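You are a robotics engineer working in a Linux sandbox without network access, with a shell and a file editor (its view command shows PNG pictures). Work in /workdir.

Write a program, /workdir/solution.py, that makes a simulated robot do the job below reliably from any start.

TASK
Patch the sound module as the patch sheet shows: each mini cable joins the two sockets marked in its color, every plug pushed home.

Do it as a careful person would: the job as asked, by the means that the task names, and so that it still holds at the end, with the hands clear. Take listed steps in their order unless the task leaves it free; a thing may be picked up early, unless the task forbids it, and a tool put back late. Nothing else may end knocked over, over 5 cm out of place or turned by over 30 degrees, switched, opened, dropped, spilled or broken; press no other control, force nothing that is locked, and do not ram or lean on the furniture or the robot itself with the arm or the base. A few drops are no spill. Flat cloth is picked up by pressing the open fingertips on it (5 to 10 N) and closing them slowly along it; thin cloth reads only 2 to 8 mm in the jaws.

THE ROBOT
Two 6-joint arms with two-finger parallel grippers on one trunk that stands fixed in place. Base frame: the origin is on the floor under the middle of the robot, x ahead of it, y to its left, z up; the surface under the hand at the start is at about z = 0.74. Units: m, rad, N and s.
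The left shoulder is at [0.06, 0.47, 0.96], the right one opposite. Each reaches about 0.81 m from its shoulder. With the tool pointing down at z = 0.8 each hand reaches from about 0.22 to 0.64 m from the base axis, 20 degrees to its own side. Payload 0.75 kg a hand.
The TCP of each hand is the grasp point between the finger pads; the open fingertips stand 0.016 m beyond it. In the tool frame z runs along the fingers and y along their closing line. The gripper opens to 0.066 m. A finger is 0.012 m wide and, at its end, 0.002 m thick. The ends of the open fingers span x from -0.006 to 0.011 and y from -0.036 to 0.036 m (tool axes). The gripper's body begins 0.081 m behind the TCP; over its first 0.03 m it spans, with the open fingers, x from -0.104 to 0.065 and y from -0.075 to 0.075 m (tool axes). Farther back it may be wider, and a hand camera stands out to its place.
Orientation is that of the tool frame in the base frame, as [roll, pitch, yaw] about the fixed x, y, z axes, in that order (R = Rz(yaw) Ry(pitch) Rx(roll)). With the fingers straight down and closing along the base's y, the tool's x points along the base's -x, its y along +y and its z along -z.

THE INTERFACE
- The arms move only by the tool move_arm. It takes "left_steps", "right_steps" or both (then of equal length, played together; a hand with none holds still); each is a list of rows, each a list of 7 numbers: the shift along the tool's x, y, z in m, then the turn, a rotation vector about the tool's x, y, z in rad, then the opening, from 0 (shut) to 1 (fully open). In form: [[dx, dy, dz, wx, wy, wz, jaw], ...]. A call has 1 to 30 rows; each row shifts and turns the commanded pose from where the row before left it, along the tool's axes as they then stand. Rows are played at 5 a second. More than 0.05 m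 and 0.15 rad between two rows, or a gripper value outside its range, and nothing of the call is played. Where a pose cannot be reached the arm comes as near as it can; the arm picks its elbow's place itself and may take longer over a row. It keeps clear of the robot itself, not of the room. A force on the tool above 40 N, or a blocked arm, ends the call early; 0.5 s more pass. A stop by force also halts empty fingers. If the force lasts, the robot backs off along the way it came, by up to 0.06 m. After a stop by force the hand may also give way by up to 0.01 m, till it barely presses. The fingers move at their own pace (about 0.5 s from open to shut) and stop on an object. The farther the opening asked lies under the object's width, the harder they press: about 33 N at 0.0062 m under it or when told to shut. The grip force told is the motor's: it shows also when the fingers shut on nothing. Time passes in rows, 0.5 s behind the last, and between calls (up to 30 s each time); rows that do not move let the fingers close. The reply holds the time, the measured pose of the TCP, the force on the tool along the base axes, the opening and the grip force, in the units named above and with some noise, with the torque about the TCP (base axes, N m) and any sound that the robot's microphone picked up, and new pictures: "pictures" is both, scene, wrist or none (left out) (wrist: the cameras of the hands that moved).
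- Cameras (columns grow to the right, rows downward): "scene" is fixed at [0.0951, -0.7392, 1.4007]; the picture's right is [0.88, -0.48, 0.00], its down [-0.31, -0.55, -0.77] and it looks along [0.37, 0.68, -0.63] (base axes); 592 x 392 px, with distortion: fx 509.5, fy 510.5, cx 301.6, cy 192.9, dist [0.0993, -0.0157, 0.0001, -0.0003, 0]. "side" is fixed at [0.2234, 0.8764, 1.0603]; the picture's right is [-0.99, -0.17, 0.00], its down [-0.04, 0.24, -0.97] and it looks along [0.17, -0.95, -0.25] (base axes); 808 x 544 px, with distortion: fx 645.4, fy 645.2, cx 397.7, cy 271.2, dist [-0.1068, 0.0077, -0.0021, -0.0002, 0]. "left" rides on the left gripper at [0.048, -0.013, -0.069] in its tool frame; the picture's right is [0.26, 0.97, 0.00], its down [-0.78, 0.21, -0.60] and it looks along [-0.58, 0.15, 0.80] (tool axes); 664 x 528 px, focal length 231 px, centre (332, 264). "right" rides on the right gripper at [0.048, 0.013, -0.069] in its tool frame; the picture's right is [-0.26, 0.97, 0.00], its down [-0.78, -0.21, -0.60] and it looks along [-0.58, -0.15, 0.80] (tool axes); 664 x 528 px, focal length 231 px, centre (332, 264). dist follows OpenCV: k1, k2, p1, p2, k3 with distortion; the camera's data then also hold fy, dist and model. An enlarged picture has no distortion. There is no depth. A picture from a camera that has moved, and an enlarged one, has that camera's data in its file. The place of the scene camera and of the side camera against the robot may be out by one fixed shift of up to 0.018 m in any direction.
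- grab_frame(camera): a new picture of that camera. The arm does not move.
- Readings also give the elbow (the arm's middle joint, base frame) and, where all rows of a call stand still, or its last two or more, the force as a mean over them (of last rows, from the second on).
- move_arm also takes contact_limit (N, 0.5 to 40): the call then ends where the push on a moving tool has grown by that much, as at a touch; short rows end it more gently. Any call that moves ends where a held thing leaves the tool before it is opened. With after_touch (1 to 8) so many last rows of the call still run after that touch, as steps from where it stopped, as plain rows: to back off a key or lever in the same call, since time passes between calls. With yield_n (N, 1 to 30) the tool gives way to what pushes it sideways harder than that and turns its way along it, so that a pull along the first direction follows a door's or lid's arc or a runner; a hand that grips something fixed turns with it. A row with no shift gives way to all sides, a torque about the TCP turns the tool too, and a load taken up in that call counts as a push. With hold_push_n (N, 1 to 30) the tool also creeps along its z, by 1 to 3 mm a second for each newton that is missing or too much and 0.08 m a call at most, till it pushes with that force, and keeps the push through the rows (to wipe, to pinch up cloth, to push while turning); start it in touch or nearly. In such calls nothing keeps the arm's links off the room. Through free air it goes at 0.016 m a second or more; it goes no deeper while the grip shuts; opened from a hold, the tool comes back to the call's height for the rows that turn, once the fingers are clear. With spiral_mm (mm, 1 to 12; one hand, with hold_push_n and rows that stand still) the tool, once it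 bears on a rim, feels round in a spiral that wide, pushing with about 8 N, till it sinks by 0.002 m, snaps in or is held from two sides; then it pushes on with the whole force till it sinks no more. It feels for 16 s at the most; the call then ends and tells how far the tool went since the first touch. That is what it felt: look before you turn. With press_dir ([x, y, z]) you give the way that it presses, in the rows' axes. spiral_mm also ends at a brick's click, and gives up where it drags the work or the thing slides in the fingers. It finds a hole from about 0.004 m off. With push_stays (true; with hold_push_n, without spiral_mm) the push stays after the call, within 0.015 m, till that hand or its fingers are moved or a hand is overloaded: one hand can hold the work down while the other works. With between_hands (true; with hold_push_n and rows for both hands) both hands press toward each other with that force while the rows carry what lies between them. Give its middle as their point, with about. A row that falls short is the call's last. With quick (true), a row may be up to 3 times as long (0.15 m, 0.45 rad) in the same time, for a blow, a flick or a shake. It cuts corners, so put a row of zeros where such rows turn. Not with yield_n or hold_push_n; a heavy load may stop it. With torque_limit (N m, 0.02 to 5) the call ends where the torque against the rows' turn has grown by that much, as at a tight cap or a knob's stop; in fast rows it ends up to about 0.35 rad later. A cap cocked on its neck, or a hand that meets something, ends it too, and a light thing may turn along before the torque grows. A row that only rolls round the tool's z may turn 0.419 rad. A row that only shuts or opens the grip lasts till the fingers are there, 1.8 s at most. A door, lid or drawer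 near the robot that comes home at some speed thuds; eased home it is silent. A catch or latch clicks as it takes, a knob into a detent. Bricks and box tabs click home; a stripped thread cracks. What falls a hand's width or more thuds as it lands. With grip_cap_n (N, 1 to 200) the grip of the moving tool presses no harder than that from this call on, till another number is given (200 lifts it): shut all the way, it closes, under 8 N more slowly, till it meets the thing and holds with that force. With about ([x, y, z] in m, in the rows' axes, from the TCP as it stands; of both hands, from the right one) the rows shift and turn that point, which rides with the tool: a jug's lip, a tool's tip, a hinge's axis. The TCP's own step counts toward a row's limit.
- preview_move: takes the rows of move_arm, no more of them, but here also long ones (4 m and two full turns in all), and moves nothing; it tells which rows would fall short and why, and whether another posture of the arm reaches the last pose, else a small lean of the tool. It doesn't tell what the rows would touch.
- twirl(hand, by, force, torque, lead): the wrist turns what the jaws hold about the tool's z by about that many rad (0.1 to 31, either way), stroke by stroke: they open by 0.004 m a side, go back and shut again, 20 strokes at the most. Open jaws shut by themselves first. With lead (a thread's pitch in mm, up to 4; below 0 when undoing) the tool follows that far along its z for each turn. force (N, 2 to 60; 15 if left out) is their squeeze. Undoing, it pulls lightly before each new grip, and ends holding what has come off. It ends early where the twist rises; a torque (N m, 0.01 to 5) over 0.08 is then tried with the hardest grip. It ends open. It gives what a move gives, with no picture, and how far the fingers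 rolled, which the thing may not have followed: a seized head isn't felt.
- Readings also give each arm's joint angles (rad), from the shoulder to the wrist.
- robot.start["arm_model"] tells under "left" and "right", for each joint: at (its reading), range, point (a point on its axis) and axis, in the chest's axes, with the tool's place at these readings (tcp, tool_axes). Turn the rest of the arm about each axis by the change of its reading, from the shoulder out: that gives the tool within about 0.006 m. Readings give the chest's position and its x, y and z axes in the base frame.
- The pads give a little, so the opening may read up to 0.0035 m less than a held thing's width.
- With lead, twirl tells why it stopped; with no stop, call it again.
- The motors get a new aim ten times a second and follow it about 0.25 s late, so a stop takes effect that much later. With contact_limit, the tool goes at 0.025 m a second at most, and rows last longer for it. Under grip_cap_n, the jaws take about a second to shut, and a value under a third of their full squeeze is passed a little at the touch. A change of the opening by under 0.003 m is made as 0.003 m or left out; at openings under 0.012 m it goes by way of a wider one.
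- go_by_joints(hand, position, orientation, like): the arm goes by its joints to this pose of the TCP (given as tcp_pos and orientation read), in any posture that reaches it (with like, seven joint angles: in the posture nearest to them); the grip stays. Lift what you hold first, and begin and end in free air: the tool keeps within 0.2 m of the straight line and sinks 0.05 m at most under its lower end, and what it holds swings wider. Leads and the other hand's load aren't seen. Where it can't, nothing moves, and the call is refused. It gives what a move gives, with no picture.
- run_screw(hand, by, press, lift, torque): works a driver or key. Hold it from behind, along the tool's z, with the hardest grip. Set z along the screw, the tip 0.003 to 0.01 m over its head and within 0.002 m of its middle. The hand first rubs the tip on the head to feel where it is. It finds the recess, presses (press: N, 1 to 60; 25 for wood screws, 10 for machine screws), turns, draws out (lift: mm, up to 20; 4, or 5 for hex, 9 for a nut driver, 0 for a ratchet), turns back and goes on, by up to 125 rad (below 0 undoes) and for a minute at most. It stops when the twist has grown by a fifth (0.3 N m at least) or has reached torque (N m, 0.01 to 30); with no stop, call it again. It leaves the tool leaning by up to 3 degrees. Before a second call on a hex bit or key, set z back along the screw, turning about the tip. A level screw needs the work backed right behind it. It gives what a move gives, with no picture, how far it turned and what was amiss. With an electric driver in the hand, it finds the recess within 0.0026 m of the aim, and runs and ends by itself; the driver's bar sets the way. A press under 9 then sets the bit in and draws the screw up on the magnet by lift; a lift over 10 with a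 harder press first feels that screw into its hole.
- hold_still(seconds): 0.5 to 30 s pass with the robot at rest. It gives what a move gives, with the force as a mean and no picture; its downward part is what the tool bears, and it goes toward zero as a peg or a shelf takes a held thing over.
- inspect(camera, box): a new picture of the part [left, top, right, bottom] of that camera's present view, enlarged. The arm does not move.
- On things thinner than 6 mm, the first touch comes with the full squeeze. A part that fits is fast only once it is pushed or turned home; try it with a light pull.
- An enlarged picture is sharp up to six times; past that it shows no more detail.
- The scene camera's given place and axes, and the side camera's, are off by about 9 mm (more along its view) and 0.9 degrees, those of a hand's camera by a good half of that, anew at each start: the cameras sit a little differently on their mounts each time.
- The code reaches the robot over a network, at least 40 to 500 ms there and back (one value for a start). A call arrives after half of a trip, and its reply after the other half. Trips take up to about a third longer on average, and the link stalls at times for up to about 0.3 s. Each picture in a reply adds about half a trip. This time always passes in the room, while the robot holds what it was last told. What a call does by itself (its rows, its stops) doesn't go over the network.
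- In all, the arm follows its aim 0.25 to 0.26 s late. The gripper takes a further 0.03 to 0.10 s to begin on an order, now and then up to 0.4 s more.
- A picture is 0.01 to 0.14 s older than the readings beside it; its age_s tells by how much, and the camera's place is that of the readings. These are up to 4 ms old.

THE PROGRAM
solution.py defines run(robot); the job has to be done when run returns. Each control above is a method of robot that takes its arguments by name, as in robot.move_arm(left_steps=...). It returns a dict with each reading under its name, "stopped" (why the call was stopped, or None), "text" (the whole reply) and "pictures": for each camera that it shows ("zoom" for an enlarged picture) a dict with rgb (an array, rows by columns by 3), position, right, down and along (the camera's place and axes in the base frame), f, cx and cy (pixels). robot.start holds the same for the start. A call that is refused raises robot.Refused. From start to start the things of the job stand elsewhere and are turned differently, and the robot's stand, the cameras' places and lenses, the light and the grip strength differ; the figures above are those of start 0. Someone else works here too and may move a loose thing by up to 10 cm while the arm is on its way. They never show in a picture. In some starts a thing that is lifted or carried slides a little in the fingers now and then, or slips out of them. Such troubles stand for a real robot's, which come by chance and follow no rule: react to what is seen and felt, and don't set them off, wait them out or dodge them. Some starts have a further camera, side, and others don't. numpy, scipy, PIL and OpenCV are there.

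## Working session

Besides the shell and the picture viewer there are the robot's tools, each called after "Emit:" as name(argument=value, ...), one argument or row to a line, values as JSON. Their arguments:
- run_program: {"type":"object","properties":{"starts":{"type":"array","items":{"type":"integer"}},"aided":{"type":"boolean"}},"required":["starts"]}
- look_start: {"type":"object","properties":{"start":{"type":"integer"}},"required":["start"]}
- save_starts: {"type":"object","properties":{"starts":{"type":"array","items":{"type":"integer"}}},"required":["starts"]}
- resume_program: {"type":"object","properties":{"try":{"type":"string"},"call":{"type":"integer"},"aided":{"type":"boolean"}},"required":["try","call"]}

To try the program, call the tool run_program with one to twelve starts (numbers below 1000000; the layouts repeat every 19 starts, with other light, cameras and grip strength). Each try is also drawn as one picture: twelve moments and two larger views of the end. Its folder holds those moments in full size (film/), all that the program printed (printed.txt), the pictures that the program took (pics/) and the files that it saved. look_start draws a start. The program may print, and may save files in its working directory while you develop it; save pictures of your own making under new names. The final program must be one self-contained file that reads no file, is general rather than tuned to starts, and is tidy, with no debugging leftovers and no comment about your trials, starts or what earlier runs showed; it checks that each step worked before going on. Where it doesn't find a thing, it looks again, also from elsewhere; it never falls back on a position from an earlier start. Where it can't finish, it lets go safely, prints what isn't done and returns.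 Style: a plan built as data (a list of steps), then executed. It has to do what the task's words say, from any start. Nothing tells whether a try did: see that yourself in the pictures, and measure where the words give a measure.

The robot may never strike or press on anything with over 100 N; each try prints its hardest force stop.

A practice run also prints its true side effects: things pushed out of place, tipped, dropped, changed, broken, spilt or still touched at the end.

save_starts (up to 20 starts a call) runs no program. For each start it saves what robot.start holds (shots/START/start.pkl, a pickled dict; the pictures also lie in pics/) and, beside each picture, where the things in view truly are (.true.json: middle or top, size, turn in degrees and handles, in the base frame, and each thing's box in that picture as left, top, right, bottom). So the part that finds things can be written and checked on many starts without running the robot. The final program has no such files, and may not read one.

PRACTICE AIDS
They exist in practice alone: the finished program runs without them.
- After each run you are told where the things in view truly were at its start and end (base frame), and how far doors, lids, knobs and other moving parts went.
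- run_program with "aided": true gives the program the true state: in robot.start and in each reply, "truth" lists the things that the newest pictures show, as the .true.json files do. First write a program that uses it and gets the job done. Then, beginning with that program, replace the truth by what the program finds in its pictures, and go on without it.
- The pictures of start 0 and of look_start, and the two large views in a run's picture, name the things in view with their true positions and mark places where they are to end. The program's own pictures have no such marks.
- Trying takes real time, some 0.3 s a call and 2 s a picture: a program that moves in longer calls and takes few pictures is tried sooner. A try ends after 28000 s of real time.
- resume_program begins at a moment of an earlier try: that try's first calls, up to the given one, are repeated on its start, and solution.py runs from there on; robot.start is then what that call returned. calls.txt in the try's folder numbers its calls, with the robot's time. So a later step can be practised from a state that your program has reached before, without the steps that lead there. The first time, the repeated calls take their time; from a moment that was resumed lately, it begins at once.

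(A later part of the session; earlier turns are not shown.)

```bash
cd /workdir; ls runs/003_start0 runs/003_start0/pics; head -70 runs/003_start0/printed.txt; head -5 runs/003_start0/calls.txt; cd runs/003_start0/pics; python3 -c "
import cv2,numpy as np,glob
f=sorted(glob.glob('*zoom*.png')); print(f)
a=[cv2.resize(cv2.imread(x),(664,500)) for x in f]
cv2.imwrite('/workdir/v/a.png',np.vstack([np.hstack(a[:3]),np.hstack(a[3:6])]))"
```

```text
runs/003_start0:
calls.txt
film
film.png
pics
printed.txt
solution.py
test.txt

runs/003_start0/pics:
000_left.json
000_left.png
000_right.json
000_right.png
000_scene.json
000_scene.png
000_side.json
000_side.png
057_zoom.json
057_zoom.png
058_zoom.json
058_zoom.png
059_zoom.json
059_zoom.png
060_zoom.json
060_zoom.png
061_zoom.json
061_zoom.png
062_zoom.json
062_zoom.png
063_left.json
063_left.png
/workdir/runs/003_start0 ['.link', 'solution.py', 'printed.txt', 'pics'] 2
['Refused', 'start']
time: 0.8
left_tcp_pos: [0.3367, 0.1102, 1.0241]
left_orientation: [3.129, -0.007, 3.14]
left_wrist_force: [-0.8, 0.7, -0.7]
left_mean force: [-0.41, 0.61, -0.64]
left_moment: [-0.06, -0.07, -0.02]
left_opening: 0.0661
left_finger_force: 0.0
left_joint angles: [0.916, 0.342, 0.0, 1.225, 0.0, 1.588, 0.915]
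left_elbow: [0.1552, 0.3459, 1.223]
right_tcp_pos: [0.3144, -0.1625, 1.0537]
right_orientation: [-3.133, -0.01, -3.14]
right_wrist_force: [-0.4, -1.2, -0.6]
right_mean force: [-0.46, -0.48, -0.83]
right_moment: [0.04, -0.09, -0.02]
right_opening: 0.0661
right_finger_force: 0.0
right_joint angles: [0.878, 0.143, 0.0, 1.41, 0.003, 1.6, 0.876]
right_elbow: [0.1251, -0.3921, 1.2479]
left joints allow a turn about the tool's z of: [3.84, -2.094]
chest position: [0.0, 0.0001, 0.9601]
chest axes: [[1.0, 0.0, 0.0], [0.0, 1.0, 0.0], [0.0, 0.0, 1.0]]
dict_keys(['stopped', 'text', 'time', 'left_tcp_pos', 'left_orientation', 'left_wrist_force', 'left_mean force', 'left_moment', 'left_opening', 'left_finger_force', 'left_joint angles', 'left_elbow', 'right_tcp_pos', 'right_orientation', 'right_wrist_force', 'right_mean force', 'right_moment', 'right_opening', 'right_finger_force', 'right_joint angles', 'right_elbow', "left joints allow a turn about the tool's z of", 'chest position', 'chest axes', 'pictures'])
1.6 [0.3367, 0.1102, 1.0242] [3.129, -0.007, 3.14] [-0.1, 1.5, -0.2] 0.0661 None
2.4 [0.3367, 0.1102, 1.0242] [3.129, -0.009, 3.14] [0.1, 1.4, 1.0] 0.0661 None
3.2 [0.3367, 0.1102, 1.0242] [3.129, -0.009, 3.14] [0.2, -0.2, -1.3] 0.0661 None
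wall 6.107414245605469
4.9 [0.3386, 0.157, 1.0177] [3.116, -0.023, 3.14] [4.0, -5.9, 2.2] 0.0661 None
6.0 [0.3384, 0.1573, 1.0175] [3.114, -0.023, 3.14] [4.3, -5.0, 1.9] 0.0661 None
7.6 [0.3356, 0.1133, 1.0277] [3.135, -0.005, 3.14] [-3.2, 4.9, -3.0] 0.0661 None
8.7 [0.3358, 0.1129, 1.028] [3.135, -0.005, 3.14] [-3.4, 4.5, -3.4] 0.0661 None
10.4 [0.2892, 0.1093, 1.0167] [3.112, -0.017, 3.14] [4.5, -6.2, 1.3] 0.0661 None
11.5 [0.2887, 0.1094, 1.0165] [3.11, -0.02, 3.14] [3.7, -5.2, 1.3] 0.0661 None
13.1 [0.3347, 0.1112, 1.0266] [3.135, -0.005, -3.142] [-3.8, 5.1, -2.3] 0.0661 None
14.2 [0.3349, 0.1111, 1.0268] [3.135, -0.004, -3.142] [-3.8, 4.5, -2.4] 0.0661 None
15.9 [0.3366, 0.1103, 0.9811] [3.14, 0.0, 3.142] [0.1, -1.5, 3.0] 0.0661 None
17.0 [0.3364, 0.1105, 0.9805] [3.14, -0.001, 3.142] [0.3, -1.1, 2.0] 0.0661 None
18.6 [0.3361, 0.1119, 1.021] [3.122, -0.014, -3.142] [-2.5, 2.4, -3.6] 0.0661 None
19.7 [0.3362, 0.1118, 1.0215] [3.122, -0.014, -3.142] [-1.8, 2.6, -1.8] 0.0661 None
wall 37.40924072265625
20.5 [0.3364, 0.1115, 1.0217] [3.122, -0.014, -3.142] [-1.9, 2.6, -3.2] 0.0661 None
21.4 [0.3365, 0.1115, 1.0218] [3.124, -0.014, 3.141] [1.4, -1.6, 0.2] 0.0661 None
22.2 [0.3365, 0.1115, 1.0218] [3.122, -0.014, -3.141] [1.5, -2.4, 0.3] 0.0661 None
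23.0 [0.3364, 0.1127, 1.0209] [3.12, -0.016, 3.14] [3.6, -4.9, 2.1] 0.0661 None
23.8 [0.3363, 0.1137, 1.0191] [3.117, -0.017, 3.14] [3.5, -4.7, 1.8] 0.0661 None
24.6 [0.3363, 0.1143, 1.0177] [3.115, -0.019, 3.14] [4.5, -5.7, 1.6] 0.0661 None
25.5 [0.3369, 0.1157, 1.0163] [3.114, -0.021, 3.14] [4.2, -5.7, 1.4] 0.0661 None
26.3 [0.3362, 0.1165, 1.015] [3.112, -0.023, 3.14] [4.6, -5.7, 1.8] 0.0661 None
27.1 [0.3362, 0.1167, 1.0152] [3.112, -0.023, 3.14] [2.1, -2.1, 0.6] 0.0661 None
28.0 [0.3362, 0.1166, 1.0155] [3.112, -0.023, 3.14] [-0.1, 2.1, -2.6] 0.0661 None
28.8 [0.3365, 0.1162, 1.0162] [3.114, -0.021, 3.14] [-2.2, 2.1, -2.5] 0.0661 None
29.6 [0.3372, 0.115, 1.0184] [3.119, -0.018, 3.14] [-3.2, 3.2, -3.8] 0.0661 None
30.4 [0.3373, 0.1144, 1.0199] [3.12, -0.016, 3.14] [-2.8, 3.2, -1.9] 0.0661 None
31.3 [0.3371, 0.1139, 1.0206] [3.122, -0.014, 3.14] [-2.8, 4.0, -2.5] 0.0661 None
32.1 [0.3372, 0.1132, 1.0218] [3.126, -0.012, 3.14] [-3.2, 4.0, -3.1] 0.0661 None
32.9 [0.3365, 0.1119, 1.0228] [3.128, -0.01, 3.14] [-2.5, 4.3, -2.2] 0.0661 None
33.7 [0.3363, 0.1117, 1.0231] [3.128, -0.01, 3.14] [-2.7, 3.1, -2.1] 0.0661 None
34.6 [0.3363, 0.1116, 1.0231] [3.128, -0.01, 3.14] [-0.8, 0.5, -0.1] 0.0661 None
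35.4 [0.3365, 0.1112, 1.0232] [3.129, -0.009, 3.14] [0.8, 0.1, 0.5] 0.0661 None
36.2 [0.3368, 0.1107, 1.0231] [3.131, -0.007, 3.14] [1.1, -0.3, 0.3] 0.0661 None
37.1 [0.3368, 0.1107, 1.023] [3.131, -0.007, 3.14] [0.6, 0.0, 1.4] 0.0661 None
37.9 [0.3371, 0.1105, 1.0217] [3.135, -0.005, 3.14] [1.4, -1.7, 2.3] 0.0661 None
38.7 [0.3369, 0.1107, 1.0204] [3.133, -0.007, 3.14] [2.1, -2.2, 2.1] 0.0661 None
39.5 [0.337, 0.1107, 1.0195] [3.131, -0.007, 3.14] [1.5, -2.8, 2.4] 0.0661 None
40.4 [0.337, 0.1107, 1.0193] [3.133, -0.007, 3.14] [1.3, -0.1, 0.8] 0.0661 None
41.2 [0.337, 0.1108, 1.0192] [3.131, -0.007, 3.14] [0.3, 0.4, 1.6] 0.0661 None
42.0 [0.3369, 0.1108, 1.0192] [3.131, -0.007, 3.14] [-1.2, 1.6, -0.8] 0.0661 None
42.9 [0.3365, 0.111, 1.0193] [3.129, -0.009, 3.14] [-1.4, 2.8, -2.5] 0.0661 None
1 0.8 s move_arm
2 1.6 s move_arm
3 2.4 s move_arm
4 3.2 s move_arm
5 4.9 s move_arm
['057_zoom.png', '058_zoom.png', '059_zoom.png', '060_zoom.png', '061_zoom.png', '062_zoom.png']
```

View /workdir/v/a.png

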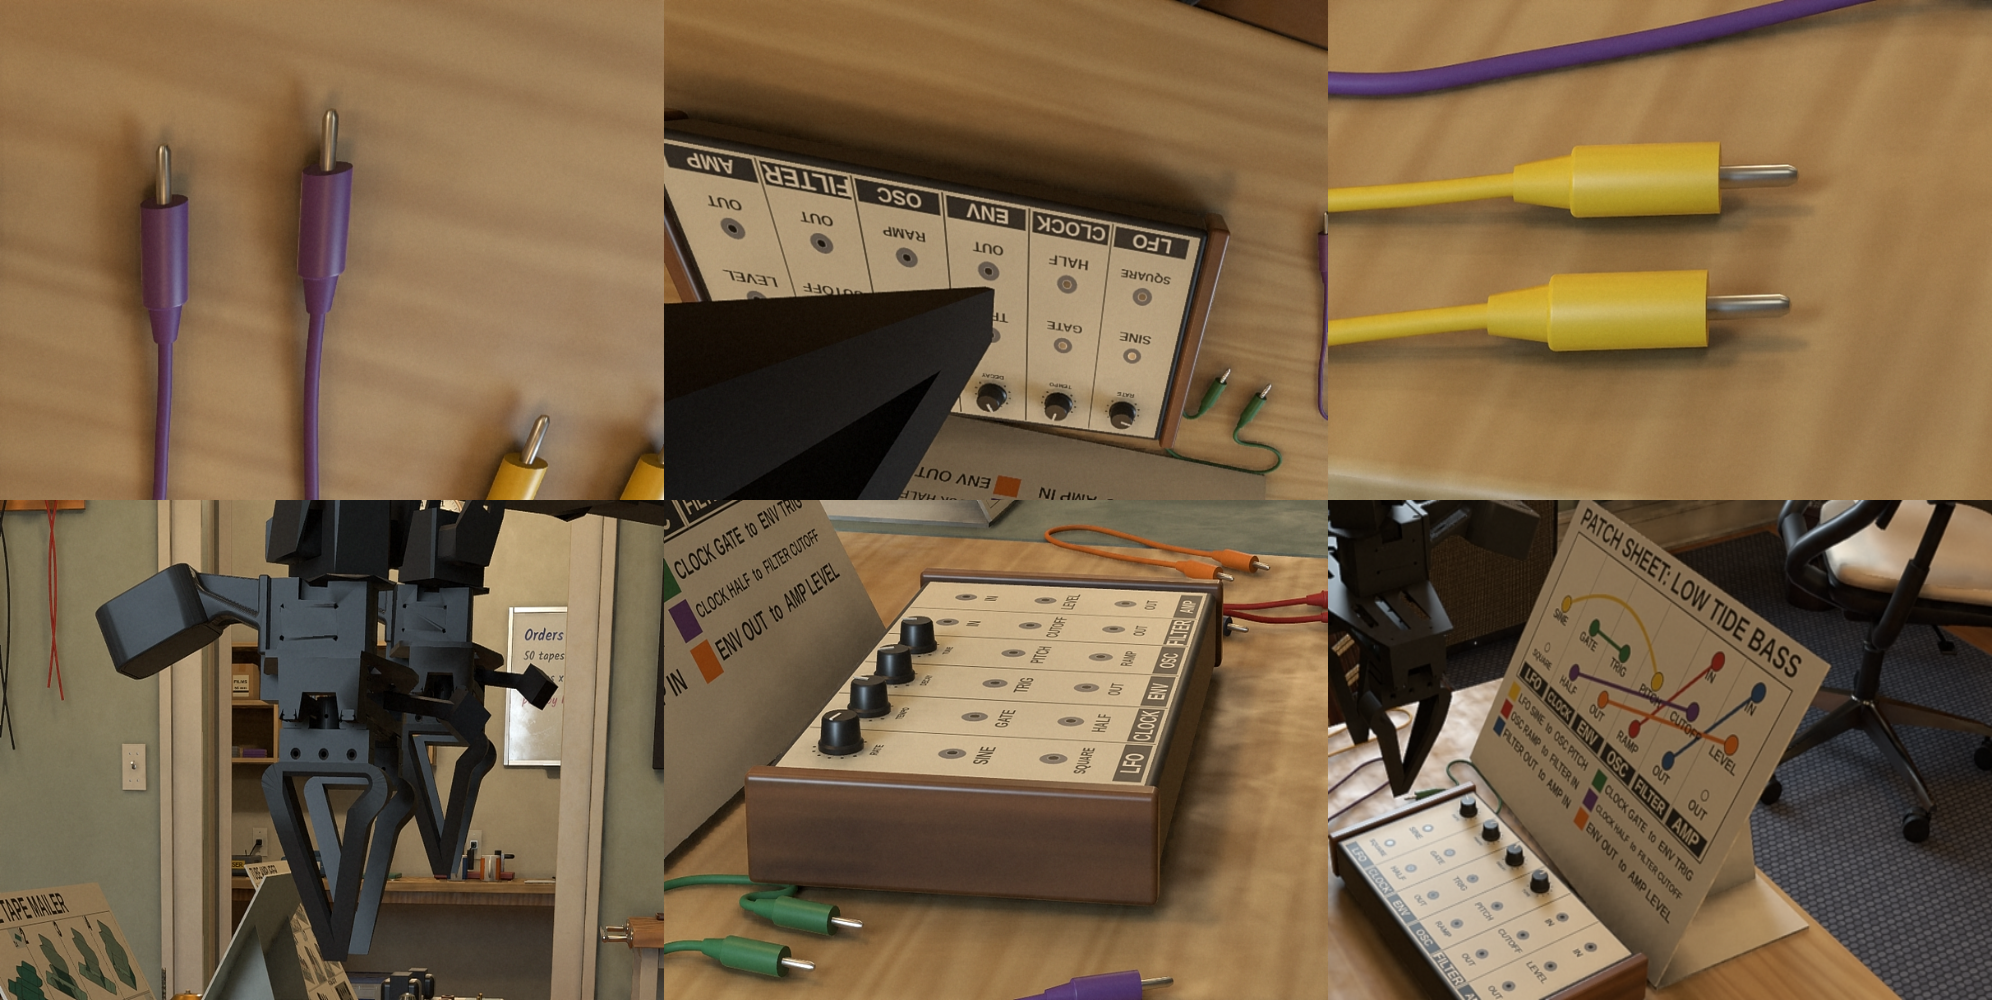

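```bash
mkdir -p /workdir/src /workdir/exp; cd /workdir
cat > exp/lib.py <<'E'
import numpy as np, pickle, time, cv2
from scipy.spatial.transform import Rotation as Rot
np.set_printoptions(precision=4, suppress=True, linewidth=170)
def T(R=np.eye(3), p=(0,0,0)):
    M=np.eye(4); M[:3,:3]=R; M[:3,3]=p; return M
def inv(M): return T(M[:3,:3].T, -M[:3,:3].T@M[:3,3])
def rv(v): return cv2.Rodrigues(np.asarray(v,float))[0]
def log(R): return Rot.from_matrix(R).as_rotvec()
def pose(r,h): return T(Rot.from_euler('xyz',r[h+'_orientation']).as_matrix(), r[h+'_tcp_pos'])
DOWN=np.diag([-1.,1,-1])
def orient(yaw=0,pitch=0,roll=0):
    "pitch>0: fingers point ahead (+x)"
    return rv([0,0,np.radians(yaw)])@rv([0,-np.radians(pitch),0])@rv([np.radians(roll),0,0])@DOWN
class Kin:
    def __init__(s,start,h):
        m=start['arm_model'][h]; k=[0,1,3,4,5,6]
        s.q0=np.array(m['at'])[k]; s.rng=np.array(m['range'])[k]
        c=np.array(start['chest position'])
        s.pt=np.array(m['point'])[k]+c; s.ax=np.array(m['axis'])[k]; s.ax/=np.linalg.norm(s.ax,axis=1)[:,None]
        u,_,vt=np.linalg.svd(np.array(m['tool_axes']).T)
        s.T0=T(u@vt,np.array(m['tcp'])+c)
    def fk(s,q,jac=False):
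        M=np.eye(4); A=[];P=[]
        for a,p,d in zip(s.ax,s.pt,q-s.q0):
            A.append(M[:3,:3]@a); P.append(M[:3,:3]@p+M[:3,3])
            R=rv(a*d); M=M@T(R,p-R@p)
        M=M@s.T0
        if not jac: return M
        A=np.array(A);P=np.array(P)
        return M,np.vstack([np.cross(A,M[:3,3]-P).T,A.T])
    def ik(s,G,q):
        q=np.array(q,float)
        for i in range(40):
            M,J=s.fk(q,True); e=np.r_[G[:3,3]-M[:3,3],log(G[:3,:3]@M[:3,:3].T)]
            if np.abs(e).max()<1e-6: break
            d=np.linalg.solve(J.T@J+1e-6*np.eye(6),J.T@e); q+=d*min(1,0.4/np.abs(d).max())
        return q,np.abs(e).max()
class Bot:
    def __init__(s,robot):
        s.robot=robot; s.r=robot.start; s.log=[]
        s.cmd={h:pose(s.r,h) for h in('left','right')}; s.jaw={h:1. for h in s.cmd}
        s.rec('start',{},s.r)
    def rec(s,name,kw,r):
        d={k:v for k,v in r.items() if k!='pictures'}
        s.log.append((name,kw,d,{h:c.copy() for h,c in s.cmd.items()}))
        pickle.dump(s.log,open('log.pkl','wb'))
    def call(s,name,**kw):
        r=getattr(s.robot,name)(**kw)
        if 'left_tcp_pos' in r: s.r=r
        s.rec(name,kw,r); return r
    def move(s,goals,speed=0.04,turn=0.14,jaw={},**kw):
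        n=1
        for h,G in goals.items():
            D=inv(s.cmd[h])@G
            n=max(n,int(np.ceil(np.linalg.norm(D[:3,3])/speed)),int(np.ceil(np.linalg.norm(log(D[:3,:3]))/turn)))
        rows={}
        for h,G in goals.items():
            s.jaw[h]=jaw.get(h,s.jaw[h])
            C=s.cmd[h]; w=log(C[:3,:3].T@G[:3,:3]); P=C; rows[h]=[]
            for i in range(1,n+1):
                N=T(C[:3,:3]@rv(w*i/n),C[:3,3]+(G[:3,3]-C[:3,3])*i/n); D=inv(P)@N
                rows[h].append([float(x) for x in [*D[:3,3],*log(D[:3,:3]),s.jaw[h]]]); P=N
            s.cmd[h]=G.copy()
        for i in range(0,n,30):
            r=s.call('move_arm',**{h+'_steps':v[i:i+30] for h,v in rows.items()},**kw)
        for h in goals: s.show(h)
        return r
    def show(s,h):
        r=s.r; M=pose(r,h); C=s.cmd[h]
        print(f"t={r['time']} {h} p={M[:3,3]} dp={(M[:3,3]-C[:3,3])*1e3} dr={np.degrees(log(M[:3,:3]@C[:3,:3].T)).round(1)} F={r[h+'_wrist_force']} op={r[h+'_opening']} gf={r[h+'_finger_force']} {r['stopped']}")
        extra=[l for l in r['text'].split('\n') if not l.startswith(('left_','right_','chest','time','left joints','right joints'))]
        if extra: print('   ',extra)
    def zoom(s,cam,box): return s.call('inspect',camera=cam,box=[int(b) for b in box])
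    def zoom_at(s,cam,p,size):
        c=s.robot.start['pictures'].get(cam) or s.cams[cam]
        d=np.array(p)-c['position']; z=d@c['along']; u=c['cx']+c['f']*(d@c['right'])/z; v=c['cy']+c['f']*(d@c['down'])/z; w=size/2*c['f']/z
        H,W=c['rgb'].shape[:2]
        return s.zoom(cam,[max(0,u-w),max(0,v-w*.67),min(W,u+w),min(H,v+w*.67)])
E
cat > solution.py <<'E'
import sys; sys.path.insert(0,'/workdir/exp')
from lib import *
def run(robot):
    b=Bot(robot)
    for h in('left','right'):
        k=Kin(robot.start,h); print(k.T0, pose(robot.start,h))
    b.move({'right':T(orient(0,0),[0.32,-0.3,1.0]),'left':T(orient(15,-36),[0.40,0.02,0.95])})
    b.call('grab_frame',camera='left')
    b.zoom('left',[130,20,530,300])
    b.move({'left':T(orient(15,-20),[0.42,0.0,0.92])})
    b.call('grab_frame',camera='left')
    b.move({'left':T(orient(15,35),[0.40,0.03,0.95])})
    b.call('grab_frame',camera='left')
    # purple plug
    p=np.array([0.345,0.263,0.7455]); a=np.radians(26); ax=-np.array([np.cos(a),np.sin(a),0])
    R=orient(26,-38)
    b.move({'left':T(R,p+[0,0,0.1])},jaw={'left':0.55})
    b.call('grab_frame',camera='left')
    b.move({'left':T(R,p+[0,0,0.035])})
    b.call('grab_frame',camera='left')
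    b.zoom_at('side',p+[0.04,0,0.04],0.3)
E
```

```text
(no output)
```

Emit:
run_program(
  starts=[0],
)

```text
start 0: the program ran to its end; ended at 8 s after 12 calls; force stops 0; side effects: none; picture: runs/004_start0/film.png
truly, at the start (base frame, m): yellow mini cable middle [0.493, 0.395, 0.742]; yellow mini plug middle [0.394, 0.391, 0.745], turned -76.0 degrees; yellow mini plug middle [0.403, 0.354, 0.745], turned -76.0 degrees; green mini cable middle [0.554, 0.212, 0.742]; green mini plug middle [0.501, 0.23, 0.745], turned -100.0 degrees; green mini plug middle [0.494, 0.192, 0.745], turned -100.0 degrees; red mini cable middle [0.402, -0.258, 0.747]; red mini plug middle [0.305, -0.271, 0.745], turned -70.0 degrees; red mini plug middle [0.318, -0.306, 0.745], turned -70.0 degrees; purple mini cable middle [0.44, 0.289, 0.742]; purple mini plug middle [0.345, 0.263, 0.745], turned -64.0 degrees; purple mini plug middle [0.361, 0.229, 0.745], turned -64.0 degrees; blue mini cable middle [0.491, -0.252, 0.742]; blue mini plug middle [0.406, -0.2, 0.745], turned -110.0 degrees; blue mini plug middle [0.393, -0.236, 0.745], turned -110.0 degrees; orange mini cable middle [0.488, -0.416, 0.742]
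truly, at the end (base frame, m): yellow mini cable middle [0.493, 0.395, 0.742]; yellow mini plug middle [0.394, 0.391, 0.745], turned -76.0 degrees; yellow mini plug middle [0.403, 0.354, 0.745], turned -76.0 degrees; green mini cable middle [0.554, 0.212, 0.742]; green mini plug middle [0.501, 0.23, 0.745], turned -100.0 degrees; green mini plug middle [0.494, 0.192, 0.745], turned -100.0 degrees; red mini cable middle [0.402, -0.258, 0.747]; red mini plug middle [0.305, -0.271, 0.745], turned -70.0 degrees; red mini plug middle [0.318, -0.306, 0.745], turned -70.0 degrees; purple mini cable middle [0.44, 0.289, 0.742]; purple mini plug middle [0.345, 0.263, 0.745], turned -64.0 degrees; purple mini plug middle [0.361, 0.229, 0.745], turned -64.0 degrees; blue mini cable middle [0.491, -0.252, 0.742]; blue mini plug middle [0.406, -0.2, 0.745], turned -110.0 degrees; blue mini plug middle [0.393, -0.236, 0.745], turned -110.0 degrees; orange mini cable middle [0.488, -0.416, 0.742]
[[-1.      0.0011 -0.0077  0.3367]
 [ 0.001   0.9999  0.0115  0.1103]
 [ 0.0077  0.0115 -0.9999  1.0241]
 [ 0.      0.      0.      1.    ]] [[-1.      0.0017 -0.007   0.3367]
 [ 0.0016  0.9999  0.0126  0.1102]
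 [ 0.007   0.0126 -0.9999  1.0241]
 [ 0.      0.      0.      1.    ]]
[[-1.     -0.0017 -0.0091  0.3147]
 [-0.0016  1.     -0.0092 -0.1626]
 [ 0.0091 -0.0092 -0.9999  1.0538]
 [ 0.      0.      0.      1.    ]] [[-1.     -0.0017 -0.009   0.3147]
 [-0.0016  1.     -0.0086 -0.1628]
 [ 0.009  -0.0086 -0.9999  1.0537]
 [ 0.      0.      0.      1.    ]]
t=1.8 right p=[ 0.3192 -0.2696  1.0077] dp=[-0.8 30.4  7.7] dr=[-0.5  0.9  0.1] F=[4.2, 3.1, 1.9] op=0.0661 gf=0.1 None
    ['left hand out of reach, approached as far as the arm can: row 4 (row 4: the arm is stretched; short by 0.012 m and 0.052 rad)']
t=1.8 left p=[0.3806 0.0444 0.9746] dp=[-19.4  24.4  24.6] dr=[  1.2 -10.3  -4.1] F=[-3.4, 3.2, -0.9] op=0.0661 gf=0.0 None
    ['left hand out of reach, approached as far as the arm can: row 4 (row 4: the arm is stretched; short by 0.012 m and 0.052 rad)']
t=3.4 left p=[0.4064 0.0258 0.9468] dp=[-13.6  25.8  26.8] dr=[ 1.1 -9.9 -4.2] F=[3.2, -2.3, 2.9] op=0.0661 gf=0.0 None
t=4.4 left p=[0.4065 0.026  0.9472] dp=[ 6.5 -4.  -2.8] dr=[-10.8  42.7  -4.5] F=[5.1, -4.4, 3.6] op=0.0661 gf=0.1 None
    ['left hand out of reach, approached as far as the arm can: row 1 (row 1: joint 3 at its end (1 is at the shoulder); short by 0.007 m and 0.122 rad)']
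t=5.9 left p=[0.405  0.0269 0.9399] dp=[  60.  -236.1   94.4] dr=[  8.8 -26.7 -15. ] F=[-2.5, 3.2, -1.5] op=0.036 gf=0.0 None
    ['left hand out of reach, approached as far as the arm can: row 1 (row 1: joint 3 at its end (1 is at the shoulder); short by 0.024 m and 0.105 rad)']
t=7.1 left p=[0.4334 0.0304 0.894 ] dp=[  88.4 -232.6  113.5] dr=[  8.1 -27.2 -14.5] F=[-1.1, 0.7, 1.8] op=0.036 gf=0.0 None
```

```bash
cd /workdir; cat > exp/mont.py <<'E'
import sys,cv2,numpy as np,glob,os
# usage: mont.py ncols width files...
n=int(sys.argv[1]); w=int(sys.argv[2]); fs=sys.argv[3:]
ims=[]
for f in fs:
    a=cv2.imread(f); a=cv2.resize(a,(w,int(w*a.shape[0]/a.shape[1])),interpolation=cv2.INTER_AREA if w<a.shape[1] else cv2.INTER_CUBIC)
    cv2.putText(a,os.path.basename(f)[:-4],(4,14),0,0.5,(0,255,255),1); ims.append(a)
h=max(a.shape[0] for a in ims); ims=[np.pad(a,((0,h-a.shape[0]),(0,0),(0,0))) for a in ims]
while len(ims)%n: ims.append(ims[0]*0)
cv2.imwrite('/workdir/v/a.png',np.vstack([np.hstack(ims[i:i+n]) for i in range(0,len(ims),n)]))
E
ls runs/004_start0/pics/*.png; python3 exp/mont.py 2 664 $(ls runs/004_start0/pics/*.png | grep -v 000_ | head -4)
```

```text
runs/004_start0/pics/000_left.png
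runs/004_start0/pics/000_right.png
runs/004_start0/pics/000_scene.png
runs/004_start0/pics/000_side.png
runs/004_start0/pics/002_left.png
runs/004_start0/pics/003_zoom.png
runs/004_start0/pics/005_left.png
runs/004_start0/pics/007_left.png
runs/004_start0/pics/010_left.png
runs/004_start0/pics/012_left.png
runs/004_start0/pics/013_zoom.png
```

View /workdir/v/a.png

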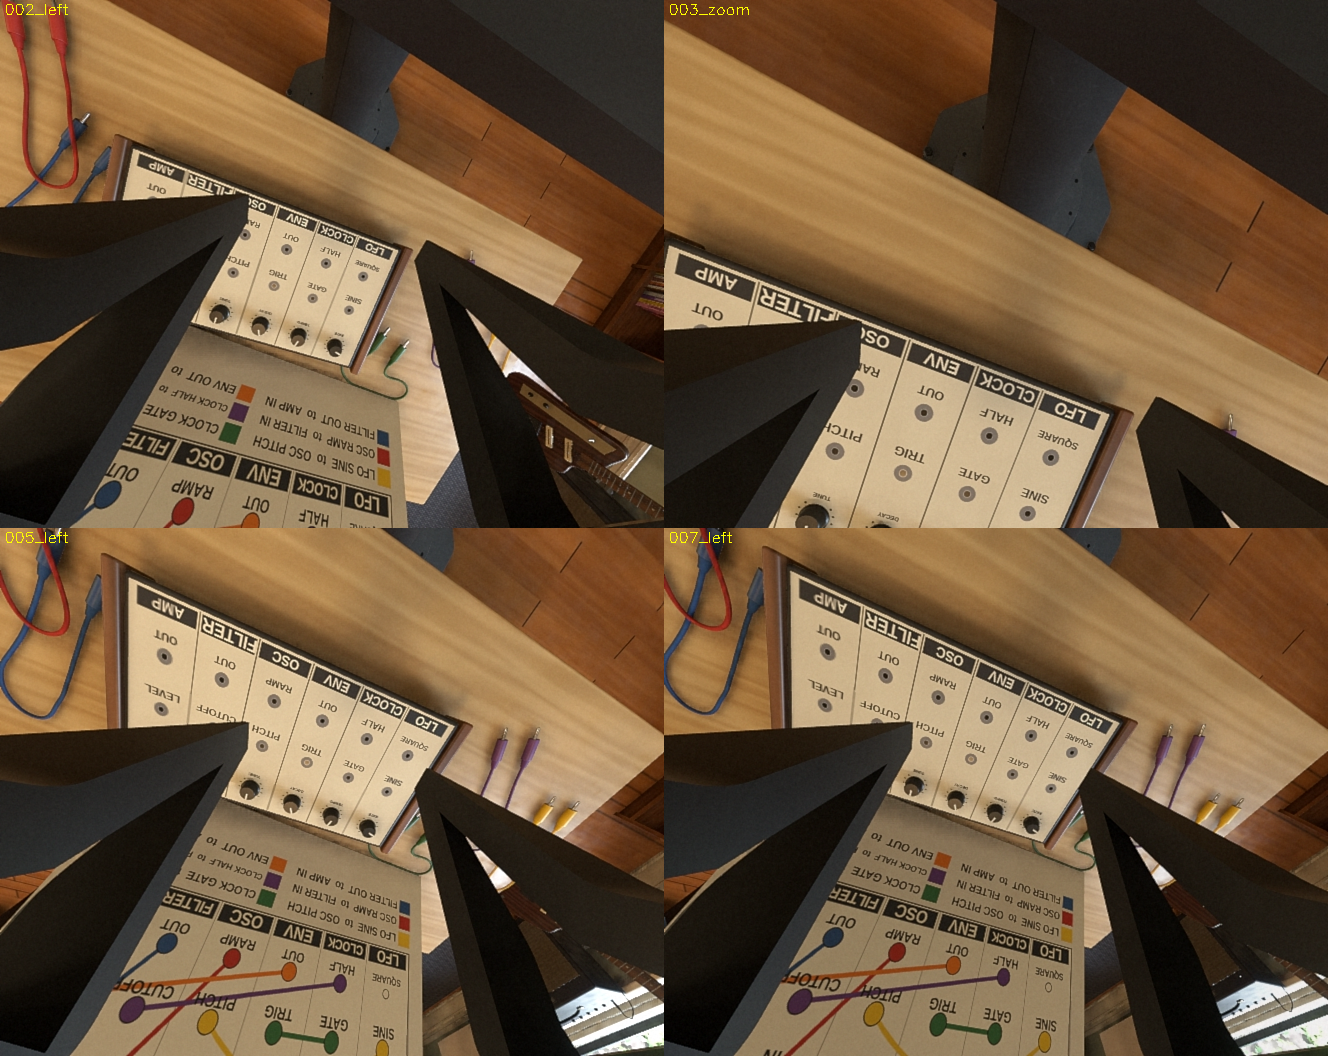

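```bash
cd /workdir; cat > exp/cam.py <<'E'
import numpy as np, cv2, json, pickle
def loadpic(f):
    d=json.load(open(f[:-4]+'.json')); d={k:(np.array(v) if isinstance(v,list) else v) for k,v in d.items()}
    d['rgb']=cv2.imread(f)[:,:,::-1].copy(); return d
def proj(c,P):
    d=np.asarray(P,float)-c['position']; z=d@c['along']; x=d@c['right']/z; y=d@c['down']/z
    if 'dist' in c:
        k1,k2,p1,p2,k3=c['dist']; r=np.minimum(x*x+y*y,1.2); g=1+k1*r+k2*r*r
        x,y=x*g+2*p1*x*y+p2*(r+2*x*x),y*g+p1*(r+2*y*y)+2*p2*x*y
    u=np.stack([c['cx']+c['f']*x,c['cy']+c.get('fy',c['f'])*y],-1); u[z<0.01]=-1e4
    return u
def top(c,z,x0,x1,y0,y1,res):
    X,Y=np.meshgrid(np.arange(x1,x0,-res),np.arange(y1,y0,-res),indexing='ij')
    u=proj(c,np.stack([X,Y,X*0+z],-1)).astype(np.float32)
    return cv2.remap(c['rgb'],u[...,0],u[...,1],cv2.INTER_CUBIC)
E
python3 -c "
import sys; sys.path.insert(0,'exp')
from cam import *
a=[top(loadpic(f),0.785,0.3,0.56,-0.22,0.22,0.0005) for f in ['runs/004_start0/pics/005_left.png','runs/003_start0/pics/058_zoom.png','runs/003_start0/pics/061_zoom.png','runs/003_start0/pics/000_scene.png']]
cv2.imwrite('v/a.png',np.vstack([np.hstack(a[:2]),np.hstack(a[2:])])[:,:,::-1])
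"
```

```text
(no output)
```

View /workdir/v/a.png

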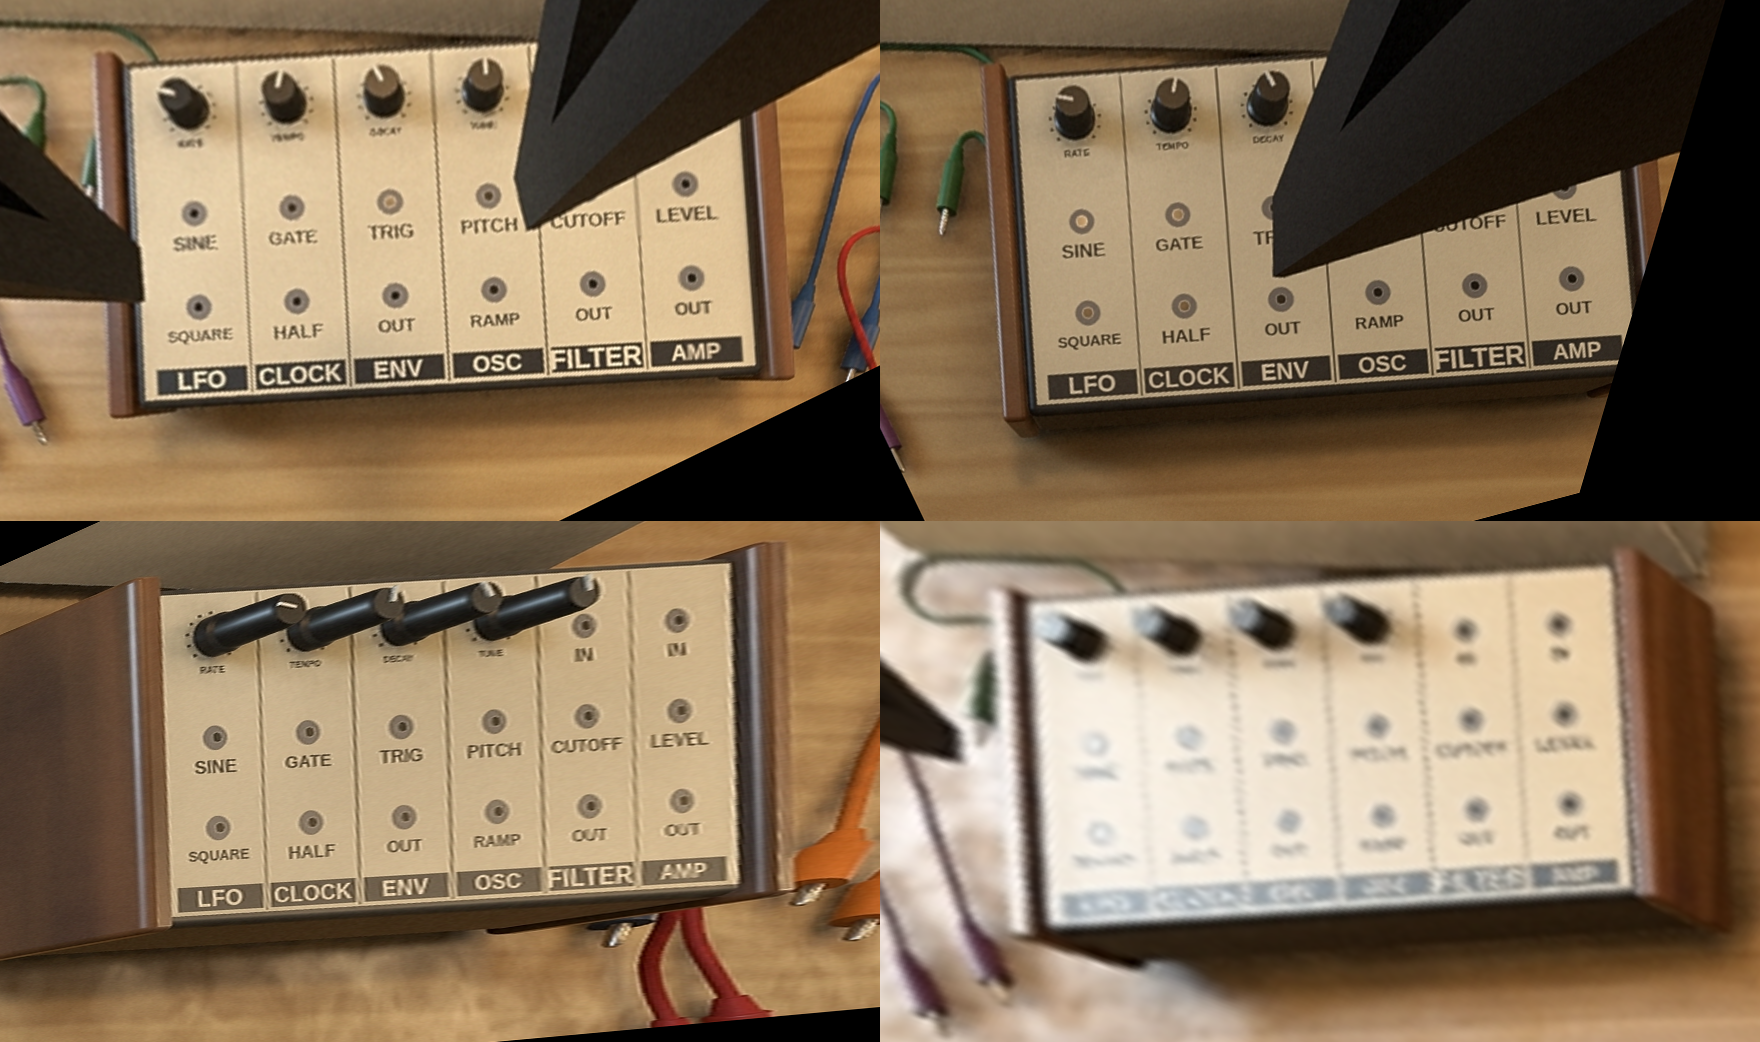

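```bash
cd /workdir; cat > exp/mod0.py <<'E'
import sys; sys.path.insert(0,'exp')
from cam import *
from scipy.optimize import least_squares
np.set_printoptions(precision=4, suppress=True, linewidth=170)
PX,PY=0.045,0.048
S=[(r,c) for r in range(3) for c in range(6) if r<2 or c>3]
def templ(res):
    X,Y=np.meshgrid(np.arange(0.07,-0.095,-res/4),np.arange(0.15,-0.15,-res/4),indexing='ij')
    im=np.ones(X.shape,np.float32)
    for r in range(3):
        for c in range(6):
            d=np.hypot(X-(r-1)*PX,Y-(2.5-c)*PY)
            if (r,c) in S: im[d<0.006]=0.45
            else: im[d<0.01]=0.1
    for c in range(6): im[(abs(X+0.083)<0.006)&(abs(Y-(2.5-c)*PY)<0.022)]=0.4
    return cv2.resize(im,None,fx=.25,fy=.25,interpolation=cv2.INTER_AREA)
res=0.002; tp=templ(res); tp=cv2.GaussianBlur(tp,(0,0),0.8); tp=tp-cv2.GaussianBlur(tp,(0,0),4)
def find(c,z=0.785):
    im=cv2.resize(top(c,z,0.15,0.75,-0.4,0.4,res/2),None,fx=.5,fy=.5,interpolation=cv2.INTER_AREA)
    g=np.log(im.astype(np.float32).mean(2)+20); g=np.clip(g-cv2.GaussianBlur(g,(0,0),4),-.3,.3)
    best=(-1,)
    for a in range(-30,31,2):
        M=cv2.getRotationMatrix2D((200,150),-a,1); m=cv2.matchTemplate(cv2.warpAffine(g,M,g.shape[::-1]),tp,cv2.TM_CCORR)
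        _,v,_,l=cv2.minMaxLoc(m)
        if v>best[0]:
            q=cv2.invertAffineTransform(M)@[l[0]+0.15/res,l[1]+0.07/res,1]; best=(v,0.75-q[1]*res,0.4-q[0]*res,a)
    return best
if __name__=='__main__':
  out={}
  for i in range(19):
    s=pickle.load(open(f'shots/{i}/start.pkl','rb'))
    r={k:find(c) for k,c in s['pictures'].items()}
    print(i,' | '.join(f'{k} {v[0]:.0f} {v[1]:.3f} {v[2]:.3f} {v[3]}' for k,v in r.items()))
    out[i]=r
  pickle.dump(out,open('exp/mod0.pkl','wb'))
E
python3 exp/mod0.py
```

```text
0 scene 87 0.460 -0.005 4 | right 65 0.439 -0.011 4 | left 83 0.460 -0.001 4 | side 86 0.328 -0.136 0
1 scene 102 0.403 -0.110 8 | right 66 0.365 -0.142 -14 | left 68 0.347 -0.050 14 | side 110 0.396 -0.117 8
2 scene 74 0.397 0.030 -2 | right 78 0.394 0.052 -2 | left 70 0.412 0.036 -6 | side 57 0.272 0.046 0
3 scene 106 0.537 0.031 -2 | right 61 0.589 0.030 -26 | left 70 0.522 0.053 -6 | side 77 0.360 -0.196 -4
4 scene 94 0.406 0.026 0 | right 65 0.331 -0.168 -16 | left 74 0.405 0.020 -2 | side 94 0.415 0.029 -2
5 scene 110 0.492 0.060 0 | right 56 0.528 0.059 -2 | left 75 0.505 0.078 2 | side 85 0.490 0.092 0
6 scene 108 0.490 0.011 -2 | right 59 0.493 -0.015 -4 | left 68 0.488 -0.012 0 | side 110 0.501 -0.024 -2
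7 scene 85 0.376 -0.238 0 | right 59 0.328 0.006 -14 | left 64 0.564 0.000 24 | side 66 0.498 0.164 -2
8 scene 122 0.390 -0.118 2 | right 69 0.409 -0.154 2 | left 61 0.270 -0.088 14 | side 79 0.394 -0.118 2
9 scene 74 0.324 0.106 0 | right 67 0.314 0.098 0 | left 59 0.381 0.193 14 | side 83 0.329 0.100 -2
10 scene 113 0.424 0.108 0 | right 66 0.427 0.100 -4 | left 80 0.420 0.111 2 | side 100 0.451 0.096 -2
11 scene 120 0.385 -0.034 2 | right 93 0.378 -0.004 0 | left 74 0.386 -0.010 0 | side 92 0.372 -0.012 0
12 scene 94 0.503 -0.086 -6 | right 60 0.561 -0.075 -14 | left 65 0.561 -0.147 18 | side 109 0.489 -0.111 -8
13 scene 104 0.469 0.067 -4 | right 64 0.320 0.067 -14 | left 74 0.462 0.055 -4 | side 98 0.475 0.018 -4
14 scene 66 0.502 -0.156 0 | right 62 0.486 -0.059 -2 | left 79 0.484 -0.040 0 | side 100 0.488 -0.044 0
15 scene 97 0.388 0.060 -2 | right 67 0.377 0.091 -2 | left 103 0.396 0.050 0 | side 62 0.411 0.083 -2
16 scene 101 0.465 -0.021 -2 | right 75 0.464 0.003 4 | left 66 0.327 -0.037 14 | side 78 0.479 0.021 -2
17 scene 103 0.408 0.108 6 | right 62 0.338 0.063 -14 | left 65 0.422 0.113 2 | side 84 0.413 0.085 6
18 scene 77 0.486 -0.035 -4 | right 57 0.568 -0.024 -18 | left 73 0.476 -0.052 -4 | side 86 0.469 -0.047 -4
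```

```bash
cd /workdir
cat >> exp/lib.py <<'E'
L1,L2,L3,BEND=np.hypot(.3,.06),0.3,0.2,np.arctan2(.06,.3)
SH={'left':np.array([.06,.47,.96]),'right':np.array([.06,-.47,.96])}
SG={'left':np.array([-1,1,1,-1,1,-1.]),'right':np.ones(6)}
LO=np.array([-3.054,-1.815,0.2,-3.054,-1.83,-3.054]);HI=np.array([3.054,1.22,3.1,3.054,2.199,3.054])
def Rz(a): c,s=np.cos(a),np.sin(a); return np.array([[c,-s,0],[s,c,0],[0,0,1]])
def Ry(a): c,s=np.cos(a),np.sin(a); return np.array([[c,0,s],[0,1,0],[-s,0,c]])
def fk(h,q):
    A=Rz(q[0]); F=A@Ry(q[1]+q[2]); R=F@Rz(q[3])@Ry(q[4])@Rz(q[5])
    return T(R,SH[h]+(A@Ry(q[1]+BEND))[:,2]*L1+F[:,2]*L2+R[:,2]*L3)
def ik(h,M,flip=False):
    w=M[:3,3]-L3*M[:3,2]-SH[h]; r=np.hypot(*w[:2]); c=(w@w-L1**2-L2**2)/(2*L1*L2)
    if abs(c)>1: return None
    e=np.arccos(c); q0=np.arctan2(w[1],w[0]); q1=np.arctan2(r,w[2])-np.arctan2(L2*np.sin(e),L1+L2*c)-BEND; q2=e+BEND
    W=(Rz(q0)@Ry(q1+q2)).T@M[:3,:3]; s=-1 if flip else 1
    return np.array([q0,q1,q2,np.arctan2(s*W[1,2],s*W[0,2]),s*np.arccos(np.clip(W[2,2],-1,1)),np.arctan2(s*W[2,1],-s*W[2,0])])
def joints(r,h): return np.array(r[h+'_joint angles'])[[0,1,3,4,5,6]]*SG[h]
E
python3 -c "
import sys; sys.path.insert(0,'exp')
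from lib import *
for d in ['003','004']:
  pass
for i in range(0,19,4):
  s=pickle.load(open(f'shots/{i}/start.pkl','rb'))
  for h in SH: print(s['chest position'],(ik(h,pose(s,h))-joints(s,h)).round(4), (fk(h,joints(s,h))-pose(s,h))[:3,3], s['arm_model'][h]['point'][1])
for e in pickle.load(open('runs/004_start0/log.pkl','rb')):
  s=e[2]
  if 'left_tcp_pos' in s: h='left'; print(joints(s,h),(ik(h,pose(s,h))-joints(s,h)).round(4), (fk(h,joints(s,h))-pose(s,h))[:3,3])
"
cat > solution.py <<'E'
import sys; sys.path.insert(0,'/workdir/exp')
from lib import *
def run(robot):
    b=Bot(robot)
    p=np.array([0.345,0.263,0.7455]); a=np.radians(26); ax=-np.array([np.cos(a),np.sin(a),0])
    R=orient(26,0)
    b.move({'left':T(R,p+[0,0,0.1])},jaw={'left':0.55})
    b.call('grab_frame',camera='left')
    b.move({'left':T(R,p+[0,0,0.03])})
    b.call('grab_frame',camera='left')
    b.zoom_at('side',p+[0.0,0,0.04],0.2)
    b.zoom_at('scene',p+[0.0,0,0.04],0.25)
    b.move({'left':T(R,p+[0,0,0.0])},speed=0.004,contact_limit=6)
    b.call('grab_frame',camera='left')
    b.zoom_at('side',p+[0.0,0,0.02],0.12)
E
```

```text
[0.0, 0.0001, 0.9601] [-0.0002 -0.0015  0.0008  0.0021  0.0015  0.0005] [ 0.0001 -0.0007 -0.0004] [0.06, 0.47, 0.0]
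[0.0, 0.0001, 0.9601] [-0.0001 -0.002   0.0028 -0.0006  0.0001  0.0003] [0.0003 0.0007 0.    ] [0.06, -0.47, 0.0]
[0.0, 0.0001, 0.9599] [-0.     -0.0017  0.0009  0.002   0.0001 -0.0007] [-0.     -0.0005 -0.0004] [0.06, 0.47, 0.0]
[0.0, 0.0001, 0.9599] [-0.     -0.0027  0.0024 -0.0012 -0.0004  0.0002] [ 0.0003  0.0006 -0.0004] [0.06, -0.47, 0.0]
[0.0001, 0.0002, 0.96] [-0.0011  0.0004 -0.0021  0.0012  0.0008 -0.0022] [ 0.0002  0.0003 -0.0004] [0.06, 0.47, 0.0]
[0.0001, 0.0002, 0.96] [-0.0001 -0.0009  0.0018 -0.0002 -0.0011  0.0013] [0.0002 0.0001 0.0002] [0.06, -0.47, 0.0]
[-0.0001, 0.0, 0.9601] [-0.0002 -0.0018  0.0027  0.0011 -0.0016  0.0013] [ 0.     -0.0002 -0.0002] [0.06, 0.47, 0.0]
[-0.0001, 0.0, 0.9601] [ 0.0001 -0.0008  0.0003  0.0008  0.      0.0014] [ 0.0002 -0.0001 -0.0002] [0.06, -0.47, 0.0]
[-0.0001, -0.0, 0.9599] [ 0.0007  0.0001  0.0011  0.0006  0.0009 -0.0016] [-0.0001 -0.0006  0.0003] [0.06, 0.47, 0.0]
[-0.0001, -0.0, 0.9599] [-0.0001 -0.0027  0.0018 -0.0002  0.0004  0.0011] [ 0.0004  0.0005 -0.0006] [0.06, -0.47, 0.0]
[-0.916  0.342  1.225 -0.     1.588 -0.915] [-0.0002 -0.0015  0.0008  0.0021  0.0015  0.0005] [ 0.0001 -0.0007 -0.0004]
[-0.785  1.011  0.271 -0.435  2.066 -1.138] [-0.0011  0.0047 -0.0123 -0.0001  0.0078 -0.0034] [ 0.0005 -0.0001 -0.0007]
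[-0.85   1.107  0.115 -0.178  1.986 -1.101] [-0.001  -0.0847  0.1691  0.006  -0.082   0.0148] [ 0.0007 -0.     -0.0006]
[-0.857  1.14   0.044 -0.162  2.016 -1.107] [ 0.0003 -0.1599  0.32    0.0105 -0.1587  0.0266] [ 0.     -0.0006 -0.0007]
[-0.857  1.141  0.068 -0.168  2.016 -1.108] [ 0.0011 -0.131   0.2636  0.0099 -0.1319  0.023 ] [-0.0007 -0.0005 -0.0002]
[-0.813  1.197  0.112 -0.162  1.904 -1.051] [-0.0009 -0.076   0.1545  0.0041 -0.0758  0.0124] [0.0004 0.0002 0.0002]
```

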